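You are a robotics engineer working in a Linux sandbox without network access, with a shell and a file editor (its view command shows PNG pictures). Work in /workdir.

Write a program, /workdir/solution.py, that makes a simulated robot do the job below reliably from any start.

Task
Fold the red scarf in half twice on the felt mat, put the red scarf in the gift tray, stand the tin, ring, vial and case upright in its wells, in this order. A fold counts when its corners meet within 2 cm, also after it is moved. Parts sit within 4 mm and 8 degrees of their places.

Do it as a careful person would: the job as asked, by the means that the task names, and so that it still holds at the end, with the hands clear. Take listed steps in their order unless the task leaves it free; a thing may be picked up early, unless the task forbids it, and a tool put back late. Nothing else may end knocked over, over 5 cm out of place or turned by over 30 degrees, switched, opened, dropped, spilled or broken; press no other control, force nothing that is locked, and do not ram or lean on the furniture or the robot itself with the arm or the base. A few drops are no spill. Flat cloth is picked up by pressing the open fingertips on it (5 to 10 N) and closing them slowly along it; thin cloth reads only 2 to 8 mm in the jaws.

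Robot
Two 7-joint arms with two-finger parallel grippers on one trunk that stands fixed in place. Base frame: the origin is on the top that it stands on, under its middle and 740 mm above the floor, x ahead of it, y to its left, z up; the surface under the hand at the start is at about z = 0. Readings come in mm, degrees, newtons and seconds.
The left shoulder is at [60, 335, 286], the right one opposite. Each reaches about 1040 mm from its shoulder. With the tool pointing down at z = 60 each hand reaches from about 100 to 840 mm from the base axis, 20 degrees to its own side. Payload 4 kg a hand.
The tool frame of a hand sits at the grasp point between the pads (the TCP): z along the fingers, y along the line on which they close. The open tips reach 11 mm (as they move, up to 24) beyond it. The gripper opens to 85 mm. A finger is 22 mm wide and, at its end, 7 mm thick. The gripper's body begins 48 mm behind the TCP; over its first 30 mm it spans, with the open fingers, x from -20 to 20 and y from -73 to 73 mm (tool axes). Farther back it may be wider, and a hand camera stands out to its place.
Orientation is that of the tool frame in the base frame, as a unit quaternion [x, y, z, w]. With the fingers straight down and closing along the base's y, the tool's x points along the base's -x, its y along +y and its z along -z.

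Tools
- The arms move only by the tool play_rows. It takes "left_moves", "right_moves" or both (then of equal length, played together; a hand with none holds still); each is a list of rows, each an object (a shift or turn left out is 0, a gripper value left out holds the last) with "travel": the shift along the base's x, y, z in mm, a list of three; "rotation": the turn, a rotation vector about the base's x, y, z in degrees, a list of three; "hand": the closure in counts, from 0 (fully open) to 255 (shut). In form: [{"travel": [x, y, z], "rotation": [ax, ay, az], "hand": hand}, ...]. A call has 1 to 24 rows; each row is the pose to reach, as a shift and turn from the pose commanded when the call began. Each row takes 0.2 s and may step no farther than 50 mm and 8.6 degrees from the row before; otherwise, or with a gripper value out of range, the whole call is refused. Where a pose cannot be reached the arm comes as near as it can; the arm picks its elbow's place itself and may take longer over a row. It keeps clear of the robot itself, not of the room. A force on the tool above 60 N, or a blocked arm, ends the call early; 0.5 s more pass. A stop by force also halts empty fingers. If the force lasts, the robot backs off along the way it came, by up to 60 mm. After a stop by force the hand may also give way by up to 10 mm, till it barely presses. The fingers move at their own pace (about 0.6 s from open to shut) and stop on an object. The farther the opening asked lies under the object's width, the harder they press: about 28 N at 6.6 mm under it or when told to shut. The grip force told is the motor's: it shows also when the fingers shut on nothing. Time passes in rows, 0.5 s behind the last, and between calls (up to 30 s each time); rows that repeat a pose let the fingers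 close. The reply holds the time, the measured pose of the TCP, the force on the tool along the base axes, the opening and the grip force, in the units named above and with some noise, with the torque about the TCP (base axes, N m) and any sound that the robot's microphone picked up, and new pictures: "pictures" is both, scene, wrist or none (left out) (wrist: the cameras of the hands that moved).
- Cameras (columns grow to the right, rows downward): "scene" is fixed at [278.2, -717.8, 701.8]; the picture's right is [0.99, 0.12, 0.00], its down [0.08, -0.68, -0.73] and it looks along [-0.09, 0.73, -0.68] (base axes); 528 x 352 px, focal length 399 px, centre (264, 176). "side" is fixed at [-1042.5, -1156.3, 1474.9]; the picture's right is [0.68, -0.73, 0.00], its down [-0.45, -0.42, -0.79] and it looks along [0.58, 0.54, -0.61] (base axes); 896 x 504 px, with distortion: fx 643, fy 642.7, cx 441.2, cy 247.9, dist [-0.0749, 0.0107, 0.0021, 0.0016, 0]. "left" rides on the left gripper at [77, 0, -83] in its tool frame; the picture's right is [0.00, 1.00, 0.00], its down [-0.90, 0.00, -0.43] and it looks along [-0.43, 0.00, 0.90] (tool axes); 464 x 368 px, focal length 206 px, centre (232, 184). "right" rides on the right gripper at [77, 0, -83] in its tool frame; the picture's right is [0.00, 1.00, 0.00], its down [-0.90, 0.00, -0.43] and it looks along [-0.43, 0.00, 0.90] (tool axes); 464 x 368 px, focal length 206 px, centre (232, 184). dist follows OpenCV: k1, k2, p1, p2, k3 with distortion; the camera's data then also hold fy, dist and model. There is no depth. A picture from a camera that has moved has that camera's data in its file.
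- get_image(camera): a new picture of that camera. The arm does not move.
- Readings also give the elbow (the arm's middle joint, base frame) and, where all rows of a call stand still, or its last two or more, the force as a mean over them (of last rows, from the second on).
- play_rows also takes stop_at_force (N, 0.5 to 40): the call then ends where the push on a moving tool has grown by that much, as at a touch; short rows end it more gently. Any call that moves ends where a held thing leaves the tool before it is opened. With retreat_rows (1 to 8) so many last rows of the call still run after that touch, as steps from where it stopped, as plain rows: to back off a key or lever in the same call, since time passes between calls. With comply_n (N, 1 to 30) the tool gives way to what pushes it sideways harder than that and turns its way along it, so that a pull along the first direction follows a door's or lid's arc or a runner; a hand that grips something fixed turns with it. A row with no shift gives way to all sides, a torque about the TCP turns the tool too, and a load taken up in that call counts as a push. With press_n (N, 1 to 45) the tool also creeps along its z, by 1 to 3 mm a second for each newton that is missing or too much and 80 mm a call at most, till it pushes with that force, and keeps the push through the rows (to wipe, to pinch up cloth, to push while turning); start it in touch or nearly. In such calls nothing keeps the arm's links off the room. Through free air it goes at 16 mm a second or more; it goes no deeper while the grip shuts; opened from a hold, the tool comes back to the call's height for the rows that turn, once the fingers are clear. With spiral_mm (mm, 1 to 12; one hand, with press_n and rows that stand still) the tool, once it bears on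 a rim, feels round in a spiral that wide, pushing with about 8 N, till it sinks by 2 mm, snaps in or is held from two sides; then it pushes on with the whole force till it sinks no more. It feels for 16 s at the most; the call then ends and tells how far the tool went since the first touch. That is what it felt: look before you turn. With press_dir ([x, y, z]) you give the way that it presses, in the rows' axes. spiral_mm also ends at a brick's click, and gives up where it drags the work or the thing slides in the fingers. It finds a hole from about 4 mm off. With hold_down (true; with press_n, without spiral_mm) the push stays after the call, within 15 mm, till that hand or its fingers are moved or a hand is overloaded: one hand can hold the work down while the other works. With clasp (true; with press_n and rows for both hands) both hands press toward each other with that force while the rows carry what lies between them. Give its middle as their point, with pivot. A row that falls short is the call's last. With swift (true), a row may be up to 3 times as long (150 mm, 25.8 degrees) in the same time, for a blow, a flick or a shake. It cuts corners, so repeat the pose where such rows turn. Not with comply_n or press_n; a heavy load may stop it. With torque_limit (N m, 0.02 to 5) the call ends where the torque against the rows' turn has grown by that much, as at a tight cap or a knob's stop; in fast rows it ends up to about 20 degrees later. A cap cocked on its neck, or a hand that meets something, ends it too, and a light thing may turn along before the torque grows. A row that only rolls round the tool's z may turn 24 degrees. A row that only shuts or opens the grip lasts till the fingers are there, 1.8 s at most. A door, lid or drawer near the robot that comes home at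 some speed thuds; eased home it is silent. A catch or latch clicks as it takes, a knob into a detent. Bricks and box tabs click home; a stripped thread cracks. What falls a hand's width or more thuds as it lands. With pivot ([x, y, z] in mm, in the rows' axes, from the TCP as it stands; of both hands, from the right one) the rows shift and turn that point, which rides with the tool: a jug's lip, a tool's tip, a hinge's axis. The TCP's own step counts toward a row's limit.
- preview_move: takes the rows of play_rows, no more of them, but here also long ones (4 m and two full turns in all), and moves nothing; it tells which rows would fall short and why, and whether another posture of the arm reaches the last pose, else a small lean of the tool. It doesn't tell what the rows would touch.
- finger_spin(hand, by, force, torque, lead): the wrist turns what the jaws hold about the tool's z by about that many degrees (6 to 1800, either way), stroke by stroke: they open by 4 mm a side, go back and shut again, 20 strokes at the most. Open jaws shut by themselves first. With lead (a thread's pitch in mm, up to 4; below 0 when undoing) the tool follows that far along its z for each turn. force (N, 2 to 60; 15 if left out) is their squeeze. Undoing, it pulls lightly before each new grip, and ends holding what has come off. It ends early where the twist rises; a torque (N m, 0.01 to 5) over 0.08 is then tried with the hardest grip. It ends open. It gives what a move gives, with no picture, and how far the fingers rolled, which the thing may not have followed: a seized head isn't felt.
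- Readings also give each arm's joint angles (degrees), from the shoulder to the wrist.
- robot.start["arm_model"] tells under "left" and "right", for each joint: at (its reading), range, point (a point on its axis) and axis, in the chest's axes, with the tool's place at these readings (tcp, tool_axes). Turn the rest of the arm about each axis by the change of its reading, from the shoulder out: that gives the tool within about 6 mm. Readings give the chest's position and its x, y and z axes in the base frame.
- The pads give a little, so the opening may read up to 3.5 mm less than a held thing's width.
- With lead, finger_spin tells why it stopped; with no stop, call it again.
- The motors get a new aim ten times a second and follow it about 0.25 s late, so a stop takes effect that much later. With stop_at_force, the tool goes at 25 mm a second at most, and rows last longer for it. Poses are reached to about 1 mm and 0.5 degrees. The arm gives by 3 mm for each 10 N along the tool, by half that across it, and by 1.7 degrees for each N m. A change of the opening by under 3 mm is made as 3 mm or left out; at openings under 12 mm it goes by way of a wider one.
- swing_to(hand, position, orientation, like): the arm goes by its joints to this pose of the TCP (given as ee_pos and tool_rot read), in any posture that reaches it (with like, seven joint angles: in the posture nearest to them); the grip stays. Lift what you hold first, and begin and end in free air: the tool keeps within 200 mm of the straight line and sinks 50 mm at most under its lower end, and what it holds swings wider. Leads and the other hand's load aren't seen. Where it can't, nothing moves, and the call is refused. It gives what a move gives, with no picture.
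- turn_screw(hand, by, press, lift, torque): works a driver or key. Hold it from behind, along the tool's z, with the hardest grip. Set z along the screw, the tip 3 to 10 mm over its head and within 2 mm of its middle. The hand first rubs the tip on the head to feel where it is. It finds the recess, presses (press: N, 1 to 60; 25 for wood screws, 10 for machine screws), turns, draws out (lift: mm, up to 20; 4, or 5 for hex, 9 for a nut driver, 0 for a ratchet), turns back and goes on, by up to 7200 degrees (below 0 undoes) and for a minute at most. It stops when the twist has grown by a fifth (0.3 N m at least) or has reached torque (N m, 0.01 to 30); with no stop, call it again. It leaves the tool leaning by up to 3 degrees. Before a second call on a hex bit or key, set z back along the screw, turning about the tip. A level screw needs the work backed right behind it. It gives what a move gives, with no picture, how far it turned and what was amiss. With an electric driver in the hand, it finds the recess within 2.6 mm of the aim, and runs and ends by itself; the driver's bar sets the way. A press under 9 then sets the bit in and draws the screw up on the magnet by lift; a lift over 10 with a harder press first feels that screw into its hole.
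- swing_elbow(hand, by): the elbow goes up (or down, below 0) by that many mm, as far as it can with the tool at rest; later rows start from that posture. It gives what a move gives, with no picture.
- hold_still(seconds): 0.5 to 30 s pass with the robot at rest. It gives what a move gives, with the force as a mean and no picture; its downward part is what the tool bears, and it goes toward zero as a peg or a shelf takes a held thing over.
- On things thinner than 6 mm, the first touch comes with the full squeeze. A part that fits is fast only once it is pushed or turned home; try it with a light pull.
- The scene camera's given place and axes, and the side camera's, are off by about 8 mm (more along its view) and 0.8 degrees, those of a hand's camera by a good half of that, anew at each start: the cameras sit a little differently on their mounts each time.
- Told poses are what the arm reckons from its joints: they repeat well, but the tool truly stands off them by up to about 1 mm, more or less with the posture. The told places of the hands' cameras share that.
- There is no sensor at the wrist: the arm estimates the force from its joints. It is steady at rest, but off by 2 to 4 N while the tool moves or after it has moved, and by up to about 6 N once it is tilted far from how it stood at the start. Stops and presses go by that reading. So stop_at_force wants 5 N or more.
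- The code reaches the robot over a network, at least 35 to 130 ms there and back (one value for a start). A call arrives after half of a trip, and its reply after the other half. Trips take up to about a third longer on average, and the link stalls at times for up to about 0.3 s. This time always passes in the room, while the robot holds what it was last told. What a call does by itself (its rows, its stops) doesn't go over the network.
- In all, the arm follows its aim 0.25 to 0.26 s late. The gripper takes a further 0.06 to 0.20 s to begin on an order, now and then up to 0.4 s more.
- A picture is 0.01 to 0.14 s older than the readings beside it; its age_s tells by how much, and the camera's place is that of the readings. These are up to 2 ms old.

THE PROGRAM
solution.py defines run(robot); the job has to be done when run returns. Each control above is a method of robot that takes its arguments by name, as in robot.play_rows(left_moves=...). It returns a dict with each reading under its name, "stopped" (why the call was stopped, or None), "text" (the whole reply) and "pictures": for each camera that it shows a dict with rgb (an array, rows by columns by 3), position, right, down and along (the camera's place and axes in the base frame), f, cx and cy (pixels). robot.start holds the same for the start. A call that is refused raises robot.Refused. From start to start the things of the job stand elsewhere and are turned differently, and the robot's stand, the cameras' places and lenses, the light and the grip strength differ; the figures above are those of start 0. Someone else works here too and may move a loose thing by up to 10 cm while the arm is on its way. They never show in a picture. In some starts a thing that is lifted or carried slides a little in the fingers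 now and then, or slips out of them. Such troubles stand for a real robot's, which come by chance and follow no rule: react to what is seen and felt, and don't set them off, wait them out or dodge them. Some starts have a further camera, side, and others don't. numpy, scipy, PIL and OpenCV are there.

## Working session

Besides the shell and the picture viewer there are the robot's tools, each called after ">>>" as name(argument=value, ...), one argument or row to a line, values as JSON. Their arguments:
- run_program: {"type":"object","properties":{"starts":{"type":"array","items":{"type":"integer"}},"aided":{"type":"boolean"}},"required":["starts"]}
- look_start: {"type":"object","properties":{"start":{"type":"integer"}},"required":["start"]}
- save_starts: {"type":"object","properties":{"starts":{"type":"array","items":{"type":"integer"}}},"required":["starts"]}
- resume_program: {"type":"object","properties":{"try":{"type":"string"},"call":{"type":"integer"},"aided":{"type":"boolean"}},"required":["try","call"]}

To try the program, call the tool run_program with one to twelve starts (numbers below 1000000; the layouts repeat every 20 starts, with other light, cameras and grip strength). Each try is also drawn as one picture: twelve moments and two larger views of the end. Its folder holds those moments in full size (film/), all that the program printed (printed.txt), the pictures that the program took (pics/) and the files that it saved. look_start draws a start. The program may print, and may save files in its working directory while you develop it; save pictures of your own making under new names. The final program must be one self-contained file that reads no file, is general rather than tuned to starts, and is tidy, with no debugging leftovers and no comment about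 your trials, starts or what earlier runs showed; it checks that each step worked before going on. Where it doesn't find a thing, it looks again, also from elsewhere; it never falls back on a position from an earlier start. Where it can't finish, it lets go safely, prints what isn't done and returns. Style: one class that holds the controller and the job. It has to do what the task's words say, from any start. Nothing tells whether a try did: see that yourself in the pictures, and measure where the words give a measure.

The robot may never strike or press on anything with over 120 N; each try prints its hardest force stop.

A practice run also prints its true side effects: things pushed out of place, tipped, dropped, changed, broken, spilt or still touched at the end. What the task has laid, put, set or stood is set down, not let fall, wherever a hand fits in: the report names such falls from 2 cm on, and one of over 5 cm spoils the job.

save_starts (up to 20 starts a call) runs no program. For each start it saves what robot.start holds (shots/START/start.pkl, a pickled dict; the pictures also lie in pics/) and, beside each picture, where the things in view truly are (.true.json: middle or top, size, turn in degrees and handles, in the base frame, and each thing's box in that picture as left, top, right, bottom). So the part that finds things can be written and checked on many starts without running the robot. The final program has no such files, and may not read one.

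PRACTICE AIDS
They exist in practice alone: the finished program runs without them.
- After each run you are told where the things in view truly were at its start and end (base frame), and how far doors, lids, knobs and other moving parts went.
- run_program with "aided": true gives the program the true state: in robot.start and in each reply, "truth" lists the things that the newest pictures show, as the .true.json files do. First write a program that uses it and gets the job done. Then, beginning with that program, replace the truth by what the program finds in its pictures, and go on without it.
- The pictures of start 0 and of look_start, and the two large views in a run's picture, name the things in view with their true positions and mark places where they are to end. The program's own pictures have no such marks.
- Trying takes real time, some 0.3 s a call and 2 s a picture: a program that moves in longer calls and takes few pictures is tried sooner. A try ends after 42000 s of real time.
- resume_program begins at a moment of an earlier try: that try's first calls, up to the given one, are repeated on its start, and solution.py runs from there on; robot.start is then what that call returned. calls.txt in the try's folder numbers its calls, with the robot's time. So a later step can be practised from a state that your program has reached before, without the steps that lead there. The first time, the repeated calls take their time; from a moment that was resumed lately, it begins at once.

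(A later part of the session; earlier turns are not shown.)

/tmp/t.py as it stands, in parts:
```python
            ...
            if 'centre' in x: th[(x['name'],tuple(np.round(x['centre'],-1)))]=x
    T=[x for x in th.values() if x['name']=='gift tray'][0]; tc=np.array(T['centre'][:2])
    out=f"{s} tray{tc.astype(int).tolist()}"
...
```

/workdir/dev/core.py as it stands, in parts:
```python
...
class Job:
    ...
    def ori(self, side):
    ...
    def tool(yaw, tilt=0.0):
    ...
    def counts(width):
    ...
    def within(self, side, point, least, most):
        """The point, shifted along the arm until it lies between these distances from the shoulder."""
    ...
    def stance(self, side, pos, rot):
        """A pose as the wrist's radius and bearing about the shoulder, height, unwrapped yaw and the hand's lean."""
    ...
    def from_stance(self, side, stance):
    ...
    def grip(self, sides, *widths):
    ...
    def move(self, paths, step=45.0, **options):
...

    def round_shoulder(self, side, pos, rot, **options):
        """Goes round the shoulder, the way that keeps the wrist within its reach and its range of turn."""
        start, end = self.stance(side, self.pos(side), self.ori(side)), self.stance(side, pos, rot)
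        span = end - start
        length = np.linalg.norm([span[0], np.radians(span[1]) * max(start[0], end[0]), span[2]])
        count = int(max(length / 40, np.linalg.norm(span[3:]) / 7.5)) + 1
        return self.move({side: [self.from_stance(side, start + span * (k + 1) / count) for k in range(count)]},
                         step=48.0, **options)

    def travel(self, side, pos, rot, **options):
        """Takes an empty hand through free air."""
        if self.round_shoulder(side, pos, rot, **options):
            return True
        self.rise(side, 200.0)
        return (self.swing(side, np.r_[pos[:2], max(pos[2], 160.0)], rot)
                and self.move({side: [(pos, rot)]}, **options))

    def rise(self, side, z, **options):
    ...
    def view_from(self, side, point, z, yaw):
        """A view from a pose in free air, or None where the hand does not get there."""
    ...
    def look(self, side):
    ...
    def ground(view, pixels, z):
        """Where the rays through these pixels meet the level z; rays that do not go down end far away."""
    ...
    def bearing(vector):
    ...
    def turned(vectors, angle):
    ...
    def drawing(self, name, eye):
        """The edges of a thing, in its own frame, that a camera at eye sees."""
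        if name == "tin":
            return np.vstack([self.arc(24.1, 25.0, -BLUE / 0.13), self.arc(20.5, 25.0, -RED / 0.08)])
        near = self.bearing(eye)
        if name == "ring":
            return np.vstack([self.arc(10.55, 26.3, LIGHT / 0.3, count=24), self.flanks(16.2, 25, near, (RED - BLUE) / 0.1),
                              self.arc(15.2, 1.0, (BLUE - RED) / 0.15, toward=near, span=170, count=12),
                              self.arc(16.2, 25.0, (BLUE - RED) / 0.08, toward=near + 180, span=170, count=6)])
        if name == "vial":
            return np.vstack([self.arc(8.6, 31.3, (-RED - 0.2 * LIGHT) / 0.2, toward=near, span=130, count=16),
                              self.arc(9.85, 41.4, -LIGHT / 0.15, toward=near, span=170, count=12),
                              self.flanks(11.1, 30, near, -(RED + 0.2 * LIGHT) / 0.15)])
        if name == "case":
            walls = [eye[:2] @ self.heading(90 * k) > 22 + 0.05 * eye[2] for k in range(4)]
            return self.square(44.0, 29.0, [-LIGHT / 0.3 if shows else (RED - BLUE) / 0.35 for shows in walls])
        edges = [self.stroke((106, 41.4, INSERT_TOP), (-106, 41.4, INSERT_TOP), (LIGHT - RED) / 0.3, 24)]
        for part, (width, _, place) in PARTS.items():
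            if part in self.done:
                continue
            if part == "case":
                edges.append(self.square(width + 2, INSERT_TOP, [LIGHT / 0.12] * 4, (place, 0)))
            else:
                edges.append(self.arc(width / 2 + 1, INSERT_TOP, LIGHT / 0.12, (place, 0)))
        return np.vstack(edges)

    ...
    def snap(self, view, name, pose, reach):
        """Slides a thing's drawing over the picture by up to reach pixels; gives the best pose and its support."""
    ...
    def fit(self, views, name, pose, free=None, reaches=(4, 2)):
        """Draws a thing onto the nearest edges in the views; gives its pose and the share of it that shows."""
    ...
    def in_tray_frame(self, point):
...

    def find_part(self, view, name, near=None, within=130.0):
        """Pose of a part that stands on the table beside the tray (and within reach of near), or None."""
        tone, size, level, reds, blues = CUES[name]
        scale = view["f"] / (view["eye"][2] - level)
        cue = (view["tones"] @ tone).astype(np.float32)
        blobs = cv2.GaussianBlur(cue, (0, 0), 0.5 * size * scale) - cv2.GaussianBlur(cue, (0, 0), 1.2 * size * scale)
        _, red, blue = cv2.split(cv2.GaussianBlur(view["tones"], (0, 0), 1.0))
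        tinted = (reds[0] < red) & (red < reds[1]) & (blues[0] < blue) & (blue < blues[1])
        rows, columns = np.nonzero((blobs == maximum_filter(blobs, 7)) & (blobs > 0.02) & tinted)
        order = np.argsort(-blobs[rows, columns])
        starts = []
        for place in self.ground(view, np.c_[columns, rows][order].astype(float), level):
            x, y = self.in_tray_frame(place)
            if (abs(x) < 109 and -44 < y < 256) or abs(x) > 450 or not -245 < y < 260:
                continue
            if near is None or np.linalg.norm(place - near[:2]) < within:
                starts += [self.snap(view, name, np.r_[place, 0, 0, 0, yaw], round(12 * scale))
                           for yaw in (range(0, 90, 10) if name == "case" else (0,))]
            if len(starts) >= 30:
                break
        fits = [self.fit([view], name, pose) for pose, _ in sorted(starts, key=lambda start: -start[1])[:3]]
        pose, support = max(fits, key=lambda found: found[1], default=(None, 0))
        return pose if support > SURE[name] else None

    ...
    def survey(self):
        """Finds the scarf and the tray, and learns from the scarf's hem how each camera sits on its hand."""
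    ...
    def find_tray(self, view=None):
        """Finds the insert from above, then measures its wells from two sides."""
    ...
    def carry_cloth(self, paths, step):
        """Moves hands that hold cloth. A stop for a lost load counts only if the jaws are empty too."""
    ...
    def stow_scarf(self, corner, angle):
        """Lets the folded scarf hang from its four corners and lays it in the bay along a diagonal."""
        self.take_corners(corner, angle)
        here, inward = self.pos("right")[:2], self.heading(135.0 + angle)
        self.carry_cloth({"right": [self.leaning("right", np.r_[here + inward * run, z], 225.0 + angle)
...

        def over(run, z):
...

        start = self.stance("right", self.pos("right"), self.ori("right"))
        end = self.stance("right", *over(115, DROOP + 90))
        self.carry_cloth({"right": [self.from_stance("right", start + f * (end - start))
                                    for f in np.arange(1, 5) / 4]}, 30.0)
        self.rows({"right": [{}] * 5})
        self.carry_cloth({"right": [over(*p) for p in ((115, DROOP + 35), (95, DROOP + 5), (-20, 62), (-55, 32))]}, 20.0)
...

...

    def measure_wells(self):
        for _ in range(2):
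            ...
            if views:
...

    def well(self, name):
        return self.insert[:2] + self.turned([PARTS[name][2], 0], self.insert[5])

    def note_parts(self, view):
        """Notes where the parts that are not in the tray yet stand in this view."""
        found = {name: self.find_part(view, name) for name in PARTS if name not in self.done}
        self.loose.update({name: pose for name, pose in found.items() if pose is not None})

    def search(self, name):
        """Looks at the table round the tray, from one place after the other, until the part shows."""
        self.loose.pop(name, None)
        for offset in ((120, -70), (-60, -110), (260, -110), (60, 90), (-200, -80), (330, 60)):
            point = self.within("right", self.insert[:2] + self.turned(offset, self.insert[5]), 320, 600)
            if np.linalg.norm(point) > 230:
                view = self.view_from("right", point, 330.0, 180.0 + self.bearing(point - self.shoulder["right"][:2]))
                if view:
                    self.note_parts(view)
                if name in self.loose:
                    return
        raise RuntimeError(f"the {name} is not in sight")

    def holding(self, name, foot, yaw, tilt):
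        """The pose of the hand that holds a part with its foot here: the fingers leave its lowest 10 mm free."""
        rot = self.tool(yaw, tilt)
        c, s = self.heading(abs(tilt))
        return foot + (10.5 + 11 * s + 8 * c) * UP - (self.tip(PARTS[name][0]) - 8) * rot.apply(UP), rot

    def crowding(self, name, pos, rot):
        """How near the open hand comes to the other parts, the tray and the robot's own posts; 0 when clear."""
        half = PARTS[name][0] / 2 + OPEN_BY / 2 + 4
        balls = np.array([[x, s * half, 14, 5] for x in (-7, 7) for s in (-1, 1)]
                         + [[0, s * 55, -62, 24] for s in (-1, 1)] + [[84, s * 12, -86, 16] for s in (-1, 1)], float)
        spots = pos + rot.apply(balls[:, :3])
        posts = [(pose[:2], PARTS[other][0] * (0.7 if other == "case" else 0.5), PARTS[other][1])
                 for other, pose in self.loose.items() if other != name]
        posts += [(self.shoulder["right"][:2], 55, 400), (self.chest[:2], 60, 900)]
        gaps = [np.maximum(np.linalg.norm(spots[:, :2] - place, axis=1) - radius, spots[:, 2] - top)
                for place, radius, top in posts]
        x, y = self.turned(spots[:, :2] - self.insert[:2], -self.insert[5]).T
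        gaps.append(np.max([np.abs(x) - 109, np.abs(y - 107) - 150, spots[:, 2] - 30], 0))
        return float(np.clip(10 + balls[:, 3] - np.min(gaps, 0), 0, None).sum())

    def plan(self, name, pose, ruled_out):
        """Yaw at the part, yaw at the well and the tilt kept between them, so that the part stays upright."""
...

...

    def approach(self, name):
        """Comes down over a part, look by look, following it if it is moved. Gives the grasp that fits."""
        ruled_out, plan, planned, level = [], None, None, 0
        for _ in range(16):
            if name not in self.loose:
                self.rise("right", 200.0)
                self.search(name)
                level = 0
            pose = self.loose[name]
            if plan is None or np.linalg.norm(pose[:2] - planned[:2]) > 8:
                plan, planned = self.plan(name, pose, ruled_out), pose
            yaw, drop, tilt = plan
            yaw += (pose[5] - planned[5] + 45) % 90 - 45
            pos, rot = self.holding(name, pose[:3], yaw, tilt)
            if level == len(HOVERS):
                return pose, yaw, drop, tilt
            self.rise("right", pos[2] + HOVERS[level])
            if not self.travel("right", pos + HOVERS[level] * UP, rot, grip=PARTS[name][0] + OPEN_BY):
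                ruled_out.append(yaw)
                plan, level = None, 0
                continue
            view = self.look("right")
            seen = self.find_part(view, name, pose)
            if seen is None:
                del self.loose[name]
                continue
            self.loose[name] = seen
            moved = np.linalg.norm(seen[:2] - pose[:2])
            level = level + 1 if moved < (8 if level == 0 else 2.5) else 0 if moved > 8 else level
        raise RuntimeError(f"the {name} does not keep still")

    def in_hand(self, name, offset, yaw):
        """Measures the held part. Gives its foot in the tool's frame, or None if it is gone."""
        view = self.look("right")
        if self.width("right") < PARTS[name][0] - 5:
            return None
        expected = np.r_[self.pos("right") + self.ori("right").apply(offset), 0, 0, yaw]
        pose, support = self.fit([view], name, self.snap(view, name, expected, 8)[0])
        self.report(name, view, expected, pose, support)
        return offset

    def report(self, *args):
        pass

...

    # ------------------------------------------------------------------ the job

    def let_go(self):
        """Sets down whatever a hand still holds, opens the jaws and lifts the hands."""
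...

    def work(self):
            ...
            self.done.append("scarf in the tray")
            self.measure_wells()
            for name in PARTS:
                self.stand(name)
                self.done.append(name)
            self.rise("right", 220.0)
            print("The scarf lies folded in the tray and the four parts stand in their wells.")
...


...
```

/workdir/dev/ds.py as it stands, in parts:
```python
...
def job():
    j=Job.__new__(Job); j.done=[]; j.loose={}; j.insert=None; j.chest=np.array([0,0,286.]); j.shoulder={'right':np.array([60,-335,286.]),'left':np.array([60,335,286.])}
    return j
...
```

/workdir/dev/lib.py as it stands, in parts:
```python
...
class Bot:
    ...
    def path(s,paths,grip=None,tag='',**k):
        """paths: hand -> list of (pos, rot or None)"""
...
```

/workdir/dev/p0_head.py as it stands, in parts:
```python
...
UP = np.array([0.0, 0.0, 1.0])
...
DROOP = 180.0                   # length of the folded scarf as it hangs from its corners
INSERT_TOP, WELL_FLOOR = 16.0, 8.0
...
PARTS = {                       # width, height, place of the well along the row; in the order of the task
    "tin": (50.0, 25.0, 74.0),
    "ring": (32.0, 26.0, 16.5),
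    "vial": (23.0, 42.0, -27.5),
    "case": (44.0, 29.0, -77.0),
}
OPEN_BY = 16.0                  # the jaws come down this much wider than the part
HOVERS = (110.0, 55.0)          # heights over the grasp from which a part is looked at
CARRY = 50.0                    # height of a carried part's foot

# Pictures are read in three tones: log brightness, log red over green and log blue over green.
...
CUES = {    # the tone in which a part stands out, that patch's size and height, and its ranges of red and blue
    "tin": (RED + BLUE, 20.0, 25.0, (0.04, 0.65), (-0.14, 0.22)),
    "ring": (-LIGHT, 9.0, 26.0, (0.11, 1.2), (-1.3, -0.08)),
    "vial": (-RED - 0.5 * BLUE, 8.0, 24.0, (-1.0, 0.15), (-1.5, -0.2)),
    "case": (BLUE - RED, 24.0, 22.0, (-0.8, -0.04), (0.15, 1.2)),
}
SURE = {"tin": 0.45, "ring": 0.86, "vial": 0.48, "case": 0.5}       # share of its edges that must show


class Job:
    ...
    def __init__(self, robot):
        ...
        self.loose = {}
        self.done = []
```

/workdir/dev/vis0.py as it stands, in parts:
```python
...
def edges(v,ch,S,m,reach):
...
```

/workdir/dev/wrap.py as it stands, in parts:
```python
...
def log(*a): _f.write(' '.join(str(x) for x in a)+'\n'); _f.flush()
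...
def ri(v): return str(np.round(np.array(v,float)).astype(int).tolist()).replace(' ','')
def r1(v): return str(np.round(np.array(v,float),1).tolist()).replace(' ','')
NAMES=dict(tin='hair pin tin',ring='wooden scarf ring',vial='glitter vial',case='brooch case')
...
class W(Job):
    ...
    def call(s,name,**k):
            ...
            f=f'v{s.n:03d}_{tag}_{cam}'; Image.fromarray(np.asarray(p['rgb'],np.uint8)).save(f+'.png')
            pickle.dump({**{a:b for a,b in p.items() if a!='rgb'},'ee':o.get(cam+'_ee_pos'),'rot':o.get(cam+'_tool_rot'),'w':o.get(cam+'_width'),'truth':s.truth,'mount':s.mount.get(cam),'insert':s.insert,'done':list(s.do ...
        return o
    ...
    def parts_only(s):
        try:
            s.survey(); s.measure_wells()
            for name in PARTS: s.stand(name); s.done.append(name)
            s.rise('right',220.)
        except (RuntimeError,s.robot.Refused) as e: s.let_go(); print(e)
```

```bash
cd /workdir && sed -i "s/    T=\[x for x in th.values() if x\['name'\]=='gift tray'\]\[0\]; tc=np.array(T\['centre'\]\[:2\])/    tc=np.array([x for x in th.values() if x['name']=='red scarf'][0]['centre'][:2])+[-108,-430]/" /tmp/t.py && python3 /tmp/t.py | tail -16; ls runs/039_start2/*.png | sed 's/.*\///' | tr '\n' ' ' | cut -c1-900
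```

```text
4 tray[292,-377] tin[274,-232]26case ring[-148,-261]67vial vial[-90,-182]64ring case[195,-248]23tin
5 tray[292,-77] tin[279,-292]72basket ring[-167,-23]42tray vial[-34,-284]69stick case[127,-273]63basket
6 tray[292,-477] tin[-23,-290]38rest ring[120,-245]79tray vial[-201,-253]37case case[-169,-184]39vial
7 tray[292,-77] tin[-82,-252]65ring ring[29,-249]61tin vial[-158,-148]38tray case[256,-245]37basket
8 tray[292,-77] tin[-25,-256]71rest ring[-207,-138]82tray vial[127,-294]65case case[214,-239]47basket
9 tray[242,-527] tin[-231,-221]66vial ring[-12,-259]80rest vial[-156,-150]36tray case[222,-219]110tray
10 tray[292,-77] tin[301,-223]31basket ring[63,-209]43tray vial[-177,-151]57tray case[158,-214]23basket
11 tray[292,-377] tin[97,-239]59basket ring[-125,-203]60vial vial[-192,-260]54ring case[221,-249]52basket
12 tray[242,-427] tin[-167,-187]44tray ring[127,-263]45case vial[227,-268]67ring case[48,-237]39ring
13 tray[292,-377] tin[198,-249]84case ring[-44,-252]73case vial[-161,-220]91ring case[66,-239]67ring
14 tray[292,-377] tin[-142,-220]52tray ring[234,-232]34vial vial[168,-241]33ring case[97,-221]34basket
15 tray[242,-427] tin[-198,-202]78tray ring[18,-220]53tray vial[124,-283]28case case[187,-263]28vial
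16 tray[292,-127] tin[-55,-219]44case ring[141,-251]59case vial[313,-221]45basket case[37,-257]45tin
17 tray[292,-77] tin[46,-256]80tray ring[-183,-110]58tray vial[235,-205]26basket case[-98,-250]77tray
18 tray[242,-77] tin[131,-226]38basket ring[-53,-272]34case vial[207,-271]45tin case[-63,-198]30ring
19 tray[242,-427] tin[-51,-209]34tray ring[176,-243]57case vial[-204,-198]95tray case[77,-224]52tray
film.png v005_survey_left.png v006_survey_right.png v009_study_scarf_left.png v011_study_scarf_left.png v013_study_scarf_left.png v015_study_scarf_left.png v018_study_scarf_right.png v020_study_scarf_right.png v022_study_scarf_right.png v024_study_scarf_right.png v032_ridge_left.png v033_ridge_right.png v041_outline_right.png v049_outline_right.png v062_left_behind_right.png v070_stow_scarf_right.png v072_measure_wells_right.png v074_measure_wells_right.png v077_search_right.png v079_approach_right.png v081_approach_right.png v086_in_hand_right.png v089_in_hand_right.png v095_stand_right.png v098_approach_right.png v101_search_right.png v103_approach_right.png v106_search_right.png v108_approach_right.png v111_search_right.png v113_approach_right.png v116_search_right.png v118_approach_right.png v121_search_right.png v123_approach_right.png v126_search_right.png v128_approach_right.png v
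```

```bash
cd /workdir
python3 - <<'E'
def rep(a,b):
    global s
    assert a in s,a
    s=s.replace(a,b)
p='/workdir/dev/p1_motion.py'; s=open(p).read()
a=s.index("    def round_shoulder"); b=s.index("    def travel")
s=s[:a]+'''    def orbit(self, side, pos, rot, step=40.0):
        """Poses round the shoulder, the way that keeps the wrist within its reach and its range of turn."""
        start, end = self.stance(side, self.pos(side), self.ori(side)), self.stance(side, pos, rot)
        span = end - start
        length = np.linalg.norm([span[0], np.radians(span[1]) * max(start[0], end[0]), span[2]])
        count = int(max(length / step, np.linalg.norm(span[3:]) / 7.5)) + 1
        return [self.from_stance(side, start + span * (k + 1) / count) for k in range(count)]

'''+s[b:]
rep("if self.round_shoulder(side, pos, rot, **options):","if self.move({side: self.orbit(side, pos, rot)}, step=48.0, **options):")
open(p,'w').write(s)

p='/workdir/dev/p3_cloth.py'; s=open(p).read()
rep('''        start = self.stance("right", self.pos("right"), self.ori("right"))
        end = self.stance("right", *over(115, DROOP + 90))
        self.carry_cloth({"right": [self.from_stance("right", start + f * (end - start))
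                                    for f in np.arange(1, 5) / 4]}, 30.0)
''','''        self.carry_cloth({"right": self.orbit("right", *over(115, DROOP + 90), step=28.0)}, 45.0)
''')
open(p,'w').write(s)

p='/workdir/dev/p2_vision.py'; s=open(p).read()
rep('''            if part in self.done:
                continue
            if part == "case":''','''            if part in self.done:
                seat = np.r_[place, 0, WELL_FLOOR, np.zeros(6)]
                edges.append(self.drawing(part, eye - seat[:3]) + seat)
            elif part == self.astray:
                continue
            elif part == "case":''')
a=s.index("    def find_part")
s=s[:a]+'''    def on_table(self, place):
        """Whether a part could stand here: round the tray, clear of it and of the robot's posts."""
        x, y = self.in_tray_frame(place)
        return (abs(x) < 450 and -300 < y < 260 and not (abs(x) < 115 and -50 < y < 262)
                and min(np.linalg.norm(place - post[:2]) for post in (self.chest, self.shoulder["right"])) > 60)

    def blobs(self, view, name, level):
        """Places, on this level, of the patches that have a part's colour and size; the clearest first."""
        tone, size, _, reds, blues = CUES[name]
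        size *= view["f"] / (view["eye"][2] - level)
        cue = (view["tones"] @ tone).astype(np.float32)
        peaks = cv2.GaussianBlur(cue, (0, 0), 0.5 * size) - cv2.GaussianBlur(cue, (0, 0), 1.2 * size)
        _, red, blue = cv2.split(cv2.GaussianBlur(view["tones"], (0, 0), 1.0))
        tinted = (reds[0] < red) & (red < reds[1]) & (blues[0] < blue) & (blue < blues[1])
        rows, columns = np.nonzero((peaks == maximum_filter(peaks, 7)) & (peaks > 0.02) & tinted)
        return self.ground(view, np.c_[columns, rows][np.argsort(-peaks[rows, columns])].astype(float), level)

    def find_part(self, view, name, allowed):
        """Pose and support of the likeliest upright part at the places on the table that are allowed."""
        reach = round(12 * view["f"] / (view["eye"][2] - CUES[name][2]))
        yaws = range(0, 90, 10) if name == "case" else (0,)
        places = [place for place in self.blobs(view, name, CUES[name][2]) if self.on_table(place) and allowed(place)]
        starts = [self.snap(view, name, np.r_[place, 0, 0, 0, yaw], reach)
                  for place in places[:36 // len(yaws)] for yaw in yaws]
        fits = [self.fit([view], name, pose) for pose, _ in sorted(starts, key=lambda start: -start[1])[:3]]
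        return max(fits, key=lambda found: found[1], default=(None, 0.0))
'''
open(p,'w').write(s)

p='/workdir/dev/p0_head.py'; s=open(p).read()
rep('''CARRY = 50.0                    # height of a carried part's foot
''','''CARRY = 44.0                    # least height of a carried part's foot
''')
rep('''SURE = {"tin": 0.45, "ring": 0.86, "vial": 0.48, "case": 0.5}       # share of its edges that must show
''','''LIKELY = 0.42                   # share of a part's edges that must show from afar, to go and look closer
SURE = {"tin": 0.45, "ring": 0.7, "vial": 0.48, "case": 0.62}       # the share that must show from close by
''')
rep("        self.done = []\n","        self.astray = None\n        self.done = []\n")
open(p,'w').write(s)

p='/workdir/dev/p4_parts.py'; s=open(p).read()
a=s.index("    def measure_wells"); b=s.index("    def holding")
s=s[:a]+'''    def well(self, name):
        return self.insert[:2] + self.turned([PARTS[name][2], 0], self.insert[5])

    def study_wells(self):
        """Measures the insert from two sides and notes which parts stand in their wells. Gives the views."""
        for _ in range(3):
            self.rise("right", 130.0)
            above = self.within("right", self.insert[:2] + self.turned([10, 0], self.insert[5]), 240, 640)
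            views = [self.view_from("right", above, 130.0, yaw + self.insert[5]) for yaw in (270, 180)]
            if all(views):
                pose, support = self.fit(views, "insert", self.snap(views[0], "insert", self.insert, 12)[0])
                if support > 0.45:
                    self.insert = pose
                    seated = [name for name in PARTS if name in self.done + [self.astray] and self.seated(name, views)]
                    self.done = [step for step in self.done if step not in PARTS] + seated
                    return views
            self.find_tray()
        raise RuntimeError("the wells cannot be made out")

    def seated(self, name, views):
        """Whether a part stands on the floor of its well."""
        home = np.r_[self.well(name), WELL_FLOOR, 0, 0, self.insert[5]]
        pose, support = self.fit(views, name, home, free=(0, 1, 2), reaches=(4, 3, 2))
        self.report(name, home, pose, support)
        return support > 0.35 and np.linalg.norm(pose[:2] - home[:2]) < 4 and abs(pose[2] - WELL_FLOOR) < 3.2

    def report(self, *args):
        pass

    def search(self, name, mistaken):
        """Looks at the table round the tray, from one place after the other, until the part seems to show."""
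        def fresh(place):
            return all(np.linalg.norm(place - other) > 25 for other in mistaken)

        self.rise("right", 200.0)
        best = LIKELY
        for offset in ((120, -70), (-60, -110), (260, -110), (60, 90), (-200, -80), (330, 60)):
            point = self.within("right", self.insert[:2] + self.turned(offset, self.insert[5]), 320, 600)
            view = np.linalg.norm(point) > 230 and self.view_from(
                "right", point, 330.0, 180.0 + self.bearing(point - self.shoulder["right"][:2]))
            if not view:
                continue
            for other in PARTS:
                if other not in self.done:
                    pose, support = self.find_part(view, other, fresh)
                    if support > (best if other == name else SURE[other] + 0.1):
                        self.loose[other], best = pose, support if other == name else best
            if best > SURE[name] + 0.1:
                break
        return name in self.loose

'''+s[b:]
a=s.index("    def approach"); b=s.index("    # ------------------------------------------------------------------ the job")
s=s[:a]+'''    def approach(self, name):
        """Comes down over a part, look by look, following it if it is moved. Gives the grasp that fits, or None."""
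        mistaken, ruled_out, plan, planned, level = [], [], None, None, 0
        for _ in range(24):
            if name not in self.loose and not self.search(name, mistaken):
                return None
            pose = self.loose[name]
            if plan is None or np.linalg.norm(pose[:2] - planned[:2]) > 8:
                plan, planned, level = self.plan(name, pose, ruled_out), pose, 0
            yaw, drop, tilt = plan
            yaw += (pose[5] - planned[5] + 45) % 90 - 45
            pos, rot = self.holding(name, pose[:3], yaw, tilt)
            if level == len(HOVERS):
                return pose, yaw, drop, tilt
            self.rise("right", pos[2] + HOVERS[level])
            if not self.travel("right", pos + HOVERS[level] * UP, rot, grip=PARTS[name][0] + OPEN_BY):
                ruled_out.append(yaw)
                plan = None
                continue
            seen, support = self.find_part(self.look("right"), name, lambda place: np.linalg.norm(place - pose[:2]) < 130)
            self.report(name, pose, seen, support)
            if support < SURE[name]:
                mistaken += [pose[:2]] * (level == 0)
                del self.loose[name]
                plan, ruled_out = None, []
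                continue
            self.loose[name] = seen
            level += np.linalg.norm(seen[:2] - pose[:2]) < (8 if level == 0 else 2.5)
        return None

    def holds(self, name):
        return abs(self.width("right") - PARTS[name][0] + 1.5) < 3.5 and self.now["right_grip_force"] > 6

    def in_hand(self, name, foot, turn):
        """Measures how far the held part has slid down. Gives its foot in the tool's frame; None if gone or askew."""
        view, rot = self.look("right"), self.ori("right")
        if not self.holds(name):
            return None
        expected = np.r_[self.pos("right") + rot.apply(foot), 0, 0, self.bearing(rot.apply([0, 1, 0])) + turn]
        pose, support = max((self.fit([view], name, expected - [0, 0, slid, 0, 0, 0], free=(2,))
                             for slid in (0, 4, 8, 12)), key=lambda found: found[1])
        self.report(name, expected, pose, support)
        return rot.inv().apply(pose[:3] - self.pos("right")) if support > 0.3 else None

    def set_down(self):
        """Lowers the hand until what it holds, or a finger, bears on something, and lets go."""
        if self.now["right_grip_force"] > 6 and self.width("right") > 10:
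            self.move({"right": [np.r_[self.pos("right")[:2], 22.0]]}, step=4.0, stop_at_force=6.0)
        self.grip(["right"], self.width("right") + 7)
        self.move({"right": [self.pos("right") + 30 * UP]}, step=10.0)

    def pick(self, name, pose, yaw, tilt):
        """Grips a part and lifts it. Gives its foot in the tool's frame, or None."""
        width = PARTS[name][0]
        pos, rot = self.holding(name, pose[:3], yaw, tilt)
        self.move({"right": [(pos + (HOVERS[-1] - 4) * UP, rot)]})
        if self.move({"right": [(pos, rot)]}, step=6.0, stop_at_force=8.0):
            self.grip(["right"], width - 9)
            if self.holds(name):
                foot = self.ori("right").inv().apply(pose[:3] - self.pos("right")) * (1, 0, 1)
                self.move({"right": [pos + CARRY * UP]}, step=12.0)
                held = self.in_hand(name, foot, 0.0)
                if held is not None and np.linalg.norm(held - foot) < 4:
                    return foot
                self.set_down()
        self.grip(["right"], width + OPEN_BY)
        return None

    def carry(self, name, foot, place, rot):
        """Takes the held part over a place, as low as the things on its way allow. Tells whether it arrives."""
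        way = np.array([pos[:2] for pos, _ in self.orbit("right", np.r_[place, CARRY] - rot.apply(foot), rot, 20.0)])
        tops = [CARRY - 12]
        for other, (width, height, _) in PARTS.items():
            at = self.well(other) if other in self.done else self.loose.get(other, way[0])[:2]
            if other != name and np.linalg.norm(way - at, axis=1).min() < 0.7 * (width + PARTS[name][0]) + 15:
                tops.append(height + WELL_FLOOR * (other in self.done))
        goal = np.r_[place, max(tops) + 12] - rot.apply(foot)
        self.rise("right", goal[2])
        return self.move({"right": self.orbit("right", goal, rot, 20.0)}) and self.holds(name)

    def seat(self, name, foot, rot):
        """Sets the part that is held over its well into it, and lets go."""
        def hand(z):
            return np.r_[self.well(name), z] - rot.apply(foot), rot

        self.move({"right": [hand(INSERT_TOP + 20)]}, step=12.0)
        held = self.in_hand(name, foot, 0.0)
        if held is not None and np.linalg.norm(held - foot) > 3:
            foot = held
        if self.holds(name):
            self.move({"right": [hand(INSERT_TOP + 6)]}, step=12.0)
            self.move({"right": [hand(WELL_FLOOR - 1.5)]}, step=2.0, stop_at_force=6.0)
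        if self.holds(name) and self.pos("right")[2] > hand(INSERT_TOP - 3)[0][2]:
            self.rows({"right": [{}] * 3}, press_n=10.0, press_dir=[0, 0, -1], spiral_mm=4.0)
        clear = np.r_[self.turned([0, 1.0], self.insert[5]), 0.5]
        self.rows({"right": [{"hand": self.counts(PARTS[name][0] + 5), "travel": clear.tolist()}] * 3})
        self.move({"right": [self.pos("right") + 36 * UP]}, step=9.0)

    def stand(self, name, views):
        """One try at standing a part in its well."""
        grasp = self.approach(name)
        if grasp is None:
            raise RuntimeError(f"the {name} is not in sight")
        pose, yaw, drop, tilt = grasp
        foot = self.pick(name, pose, yaw, tilt)
        if foot is None:
            return
        self.astray, rot = name, self.tool(drop, tilt)
        del self.loose[name]
        if self.carry(name, foot, self.well(name), rot):
            self.seat(name, foot, rot)
        else:
            self.set_down()

    def stand_parts(self):
        for _ in range(14):
            views = self.study_wells()
            waiting = [name for name in PARTS if name not in self.done]
            if not waiting:
                return
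            self.stand(waiting[0], views)
        raise RuntimeError("the parts do not stay in their wells")

'''+s[b:]
rep('''            self.measure_wells()
            for name in PARTS:
                self.stand(name)
                self.done.append(name)
''','''            self.stand_parts()
''')
open(p,'w').write(s)

p='/workdir/dev/wrap.py'; s=open(p).read()
a=s.index("    def measure_wells"); b=s.index("    def plan")
s=s[:a]+'''    def study_wells(s):
        v=super().study_wells(); tr=s.truth.get('gift tray'); out=[]
        for name in PARTS:
            t=s.truth.get(NAMES[name])
            if t and tr and (name in s.done or name==s.astray): out.append(f"{name}{'+' if name in s.done else '-'}{ri(np.array(t['centre'])-np.r_[tr['centre'][:2]+s.turned([PARTS[name][2],-107],tr['yaw']+90),8+PARTS[name][1]/2])}t{t['tilt']:.0f}")
        log('R wells',r1(s.insert[[0,1,5]]),*out); return v
'''+s[b:]
a=s.index("    def report(s"); b=s.index("    def let_go")
s=s[:a]+'''    def report(s,name,expected,pose,support):
        t=s.truth.get(NAMES[name])
        log('R',sys._getframe(1).f_code.co_name,name,'seen',r1((pose-expected)[:3]) if pose is not None else None,round(support,2),*(['true',r1(np.array(t['centre'])-[0,0,PARTS[name][1]/2]-expected[:3]),'tilt',t['tilt']] if t else []))
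'''+s[b:]
rep('''            s.survey(); s.measure_wells()
            for name in PARTS: s.stand(name); s.done.append(name)
''','''            s.survey(); s.stand_parts()
''')
rep("'done':list(s.done)","'done':list(s.done),'astray':s.astray")
open(p,'w').write(s)
p='/workdir/dev/ds.py'; s=open(p).read()
rep("j.done=[];","j.done=[]; j.astray=None;")
open(p,'w').write(s)
E
python3 dev/build.py; grep -n "round_shoulder\|note_parts\|measure_wells" dev/core.py; cat > solution.py <<'E'
import sys; sys.path.insert(0,'/workdir/dev')
from wrap import *
def run(robot):
    W(robot).parts_only()
E
cat > pl.sh <<'E'
for f in runs/$1_start*/log.txt; do s=${f#*start}; s=${s%/*}; echo "$s: $(grep -c '^R plan' $f) plans $(grep -c ' search \].* t=' $f) search $(grep -c 'left the tool' $f) slips $(grep -c spiral $f) spiral; $(grep '^R wells' $f | head -1 | cut -d' ' -f3) $(grep '^R wells' $f | tail -1 | cut -d' ' -f3-) $(grep -E 'FAIL|REFUSED' $f | cut -c1-120)"; done
E
```

```text
(no output)
```

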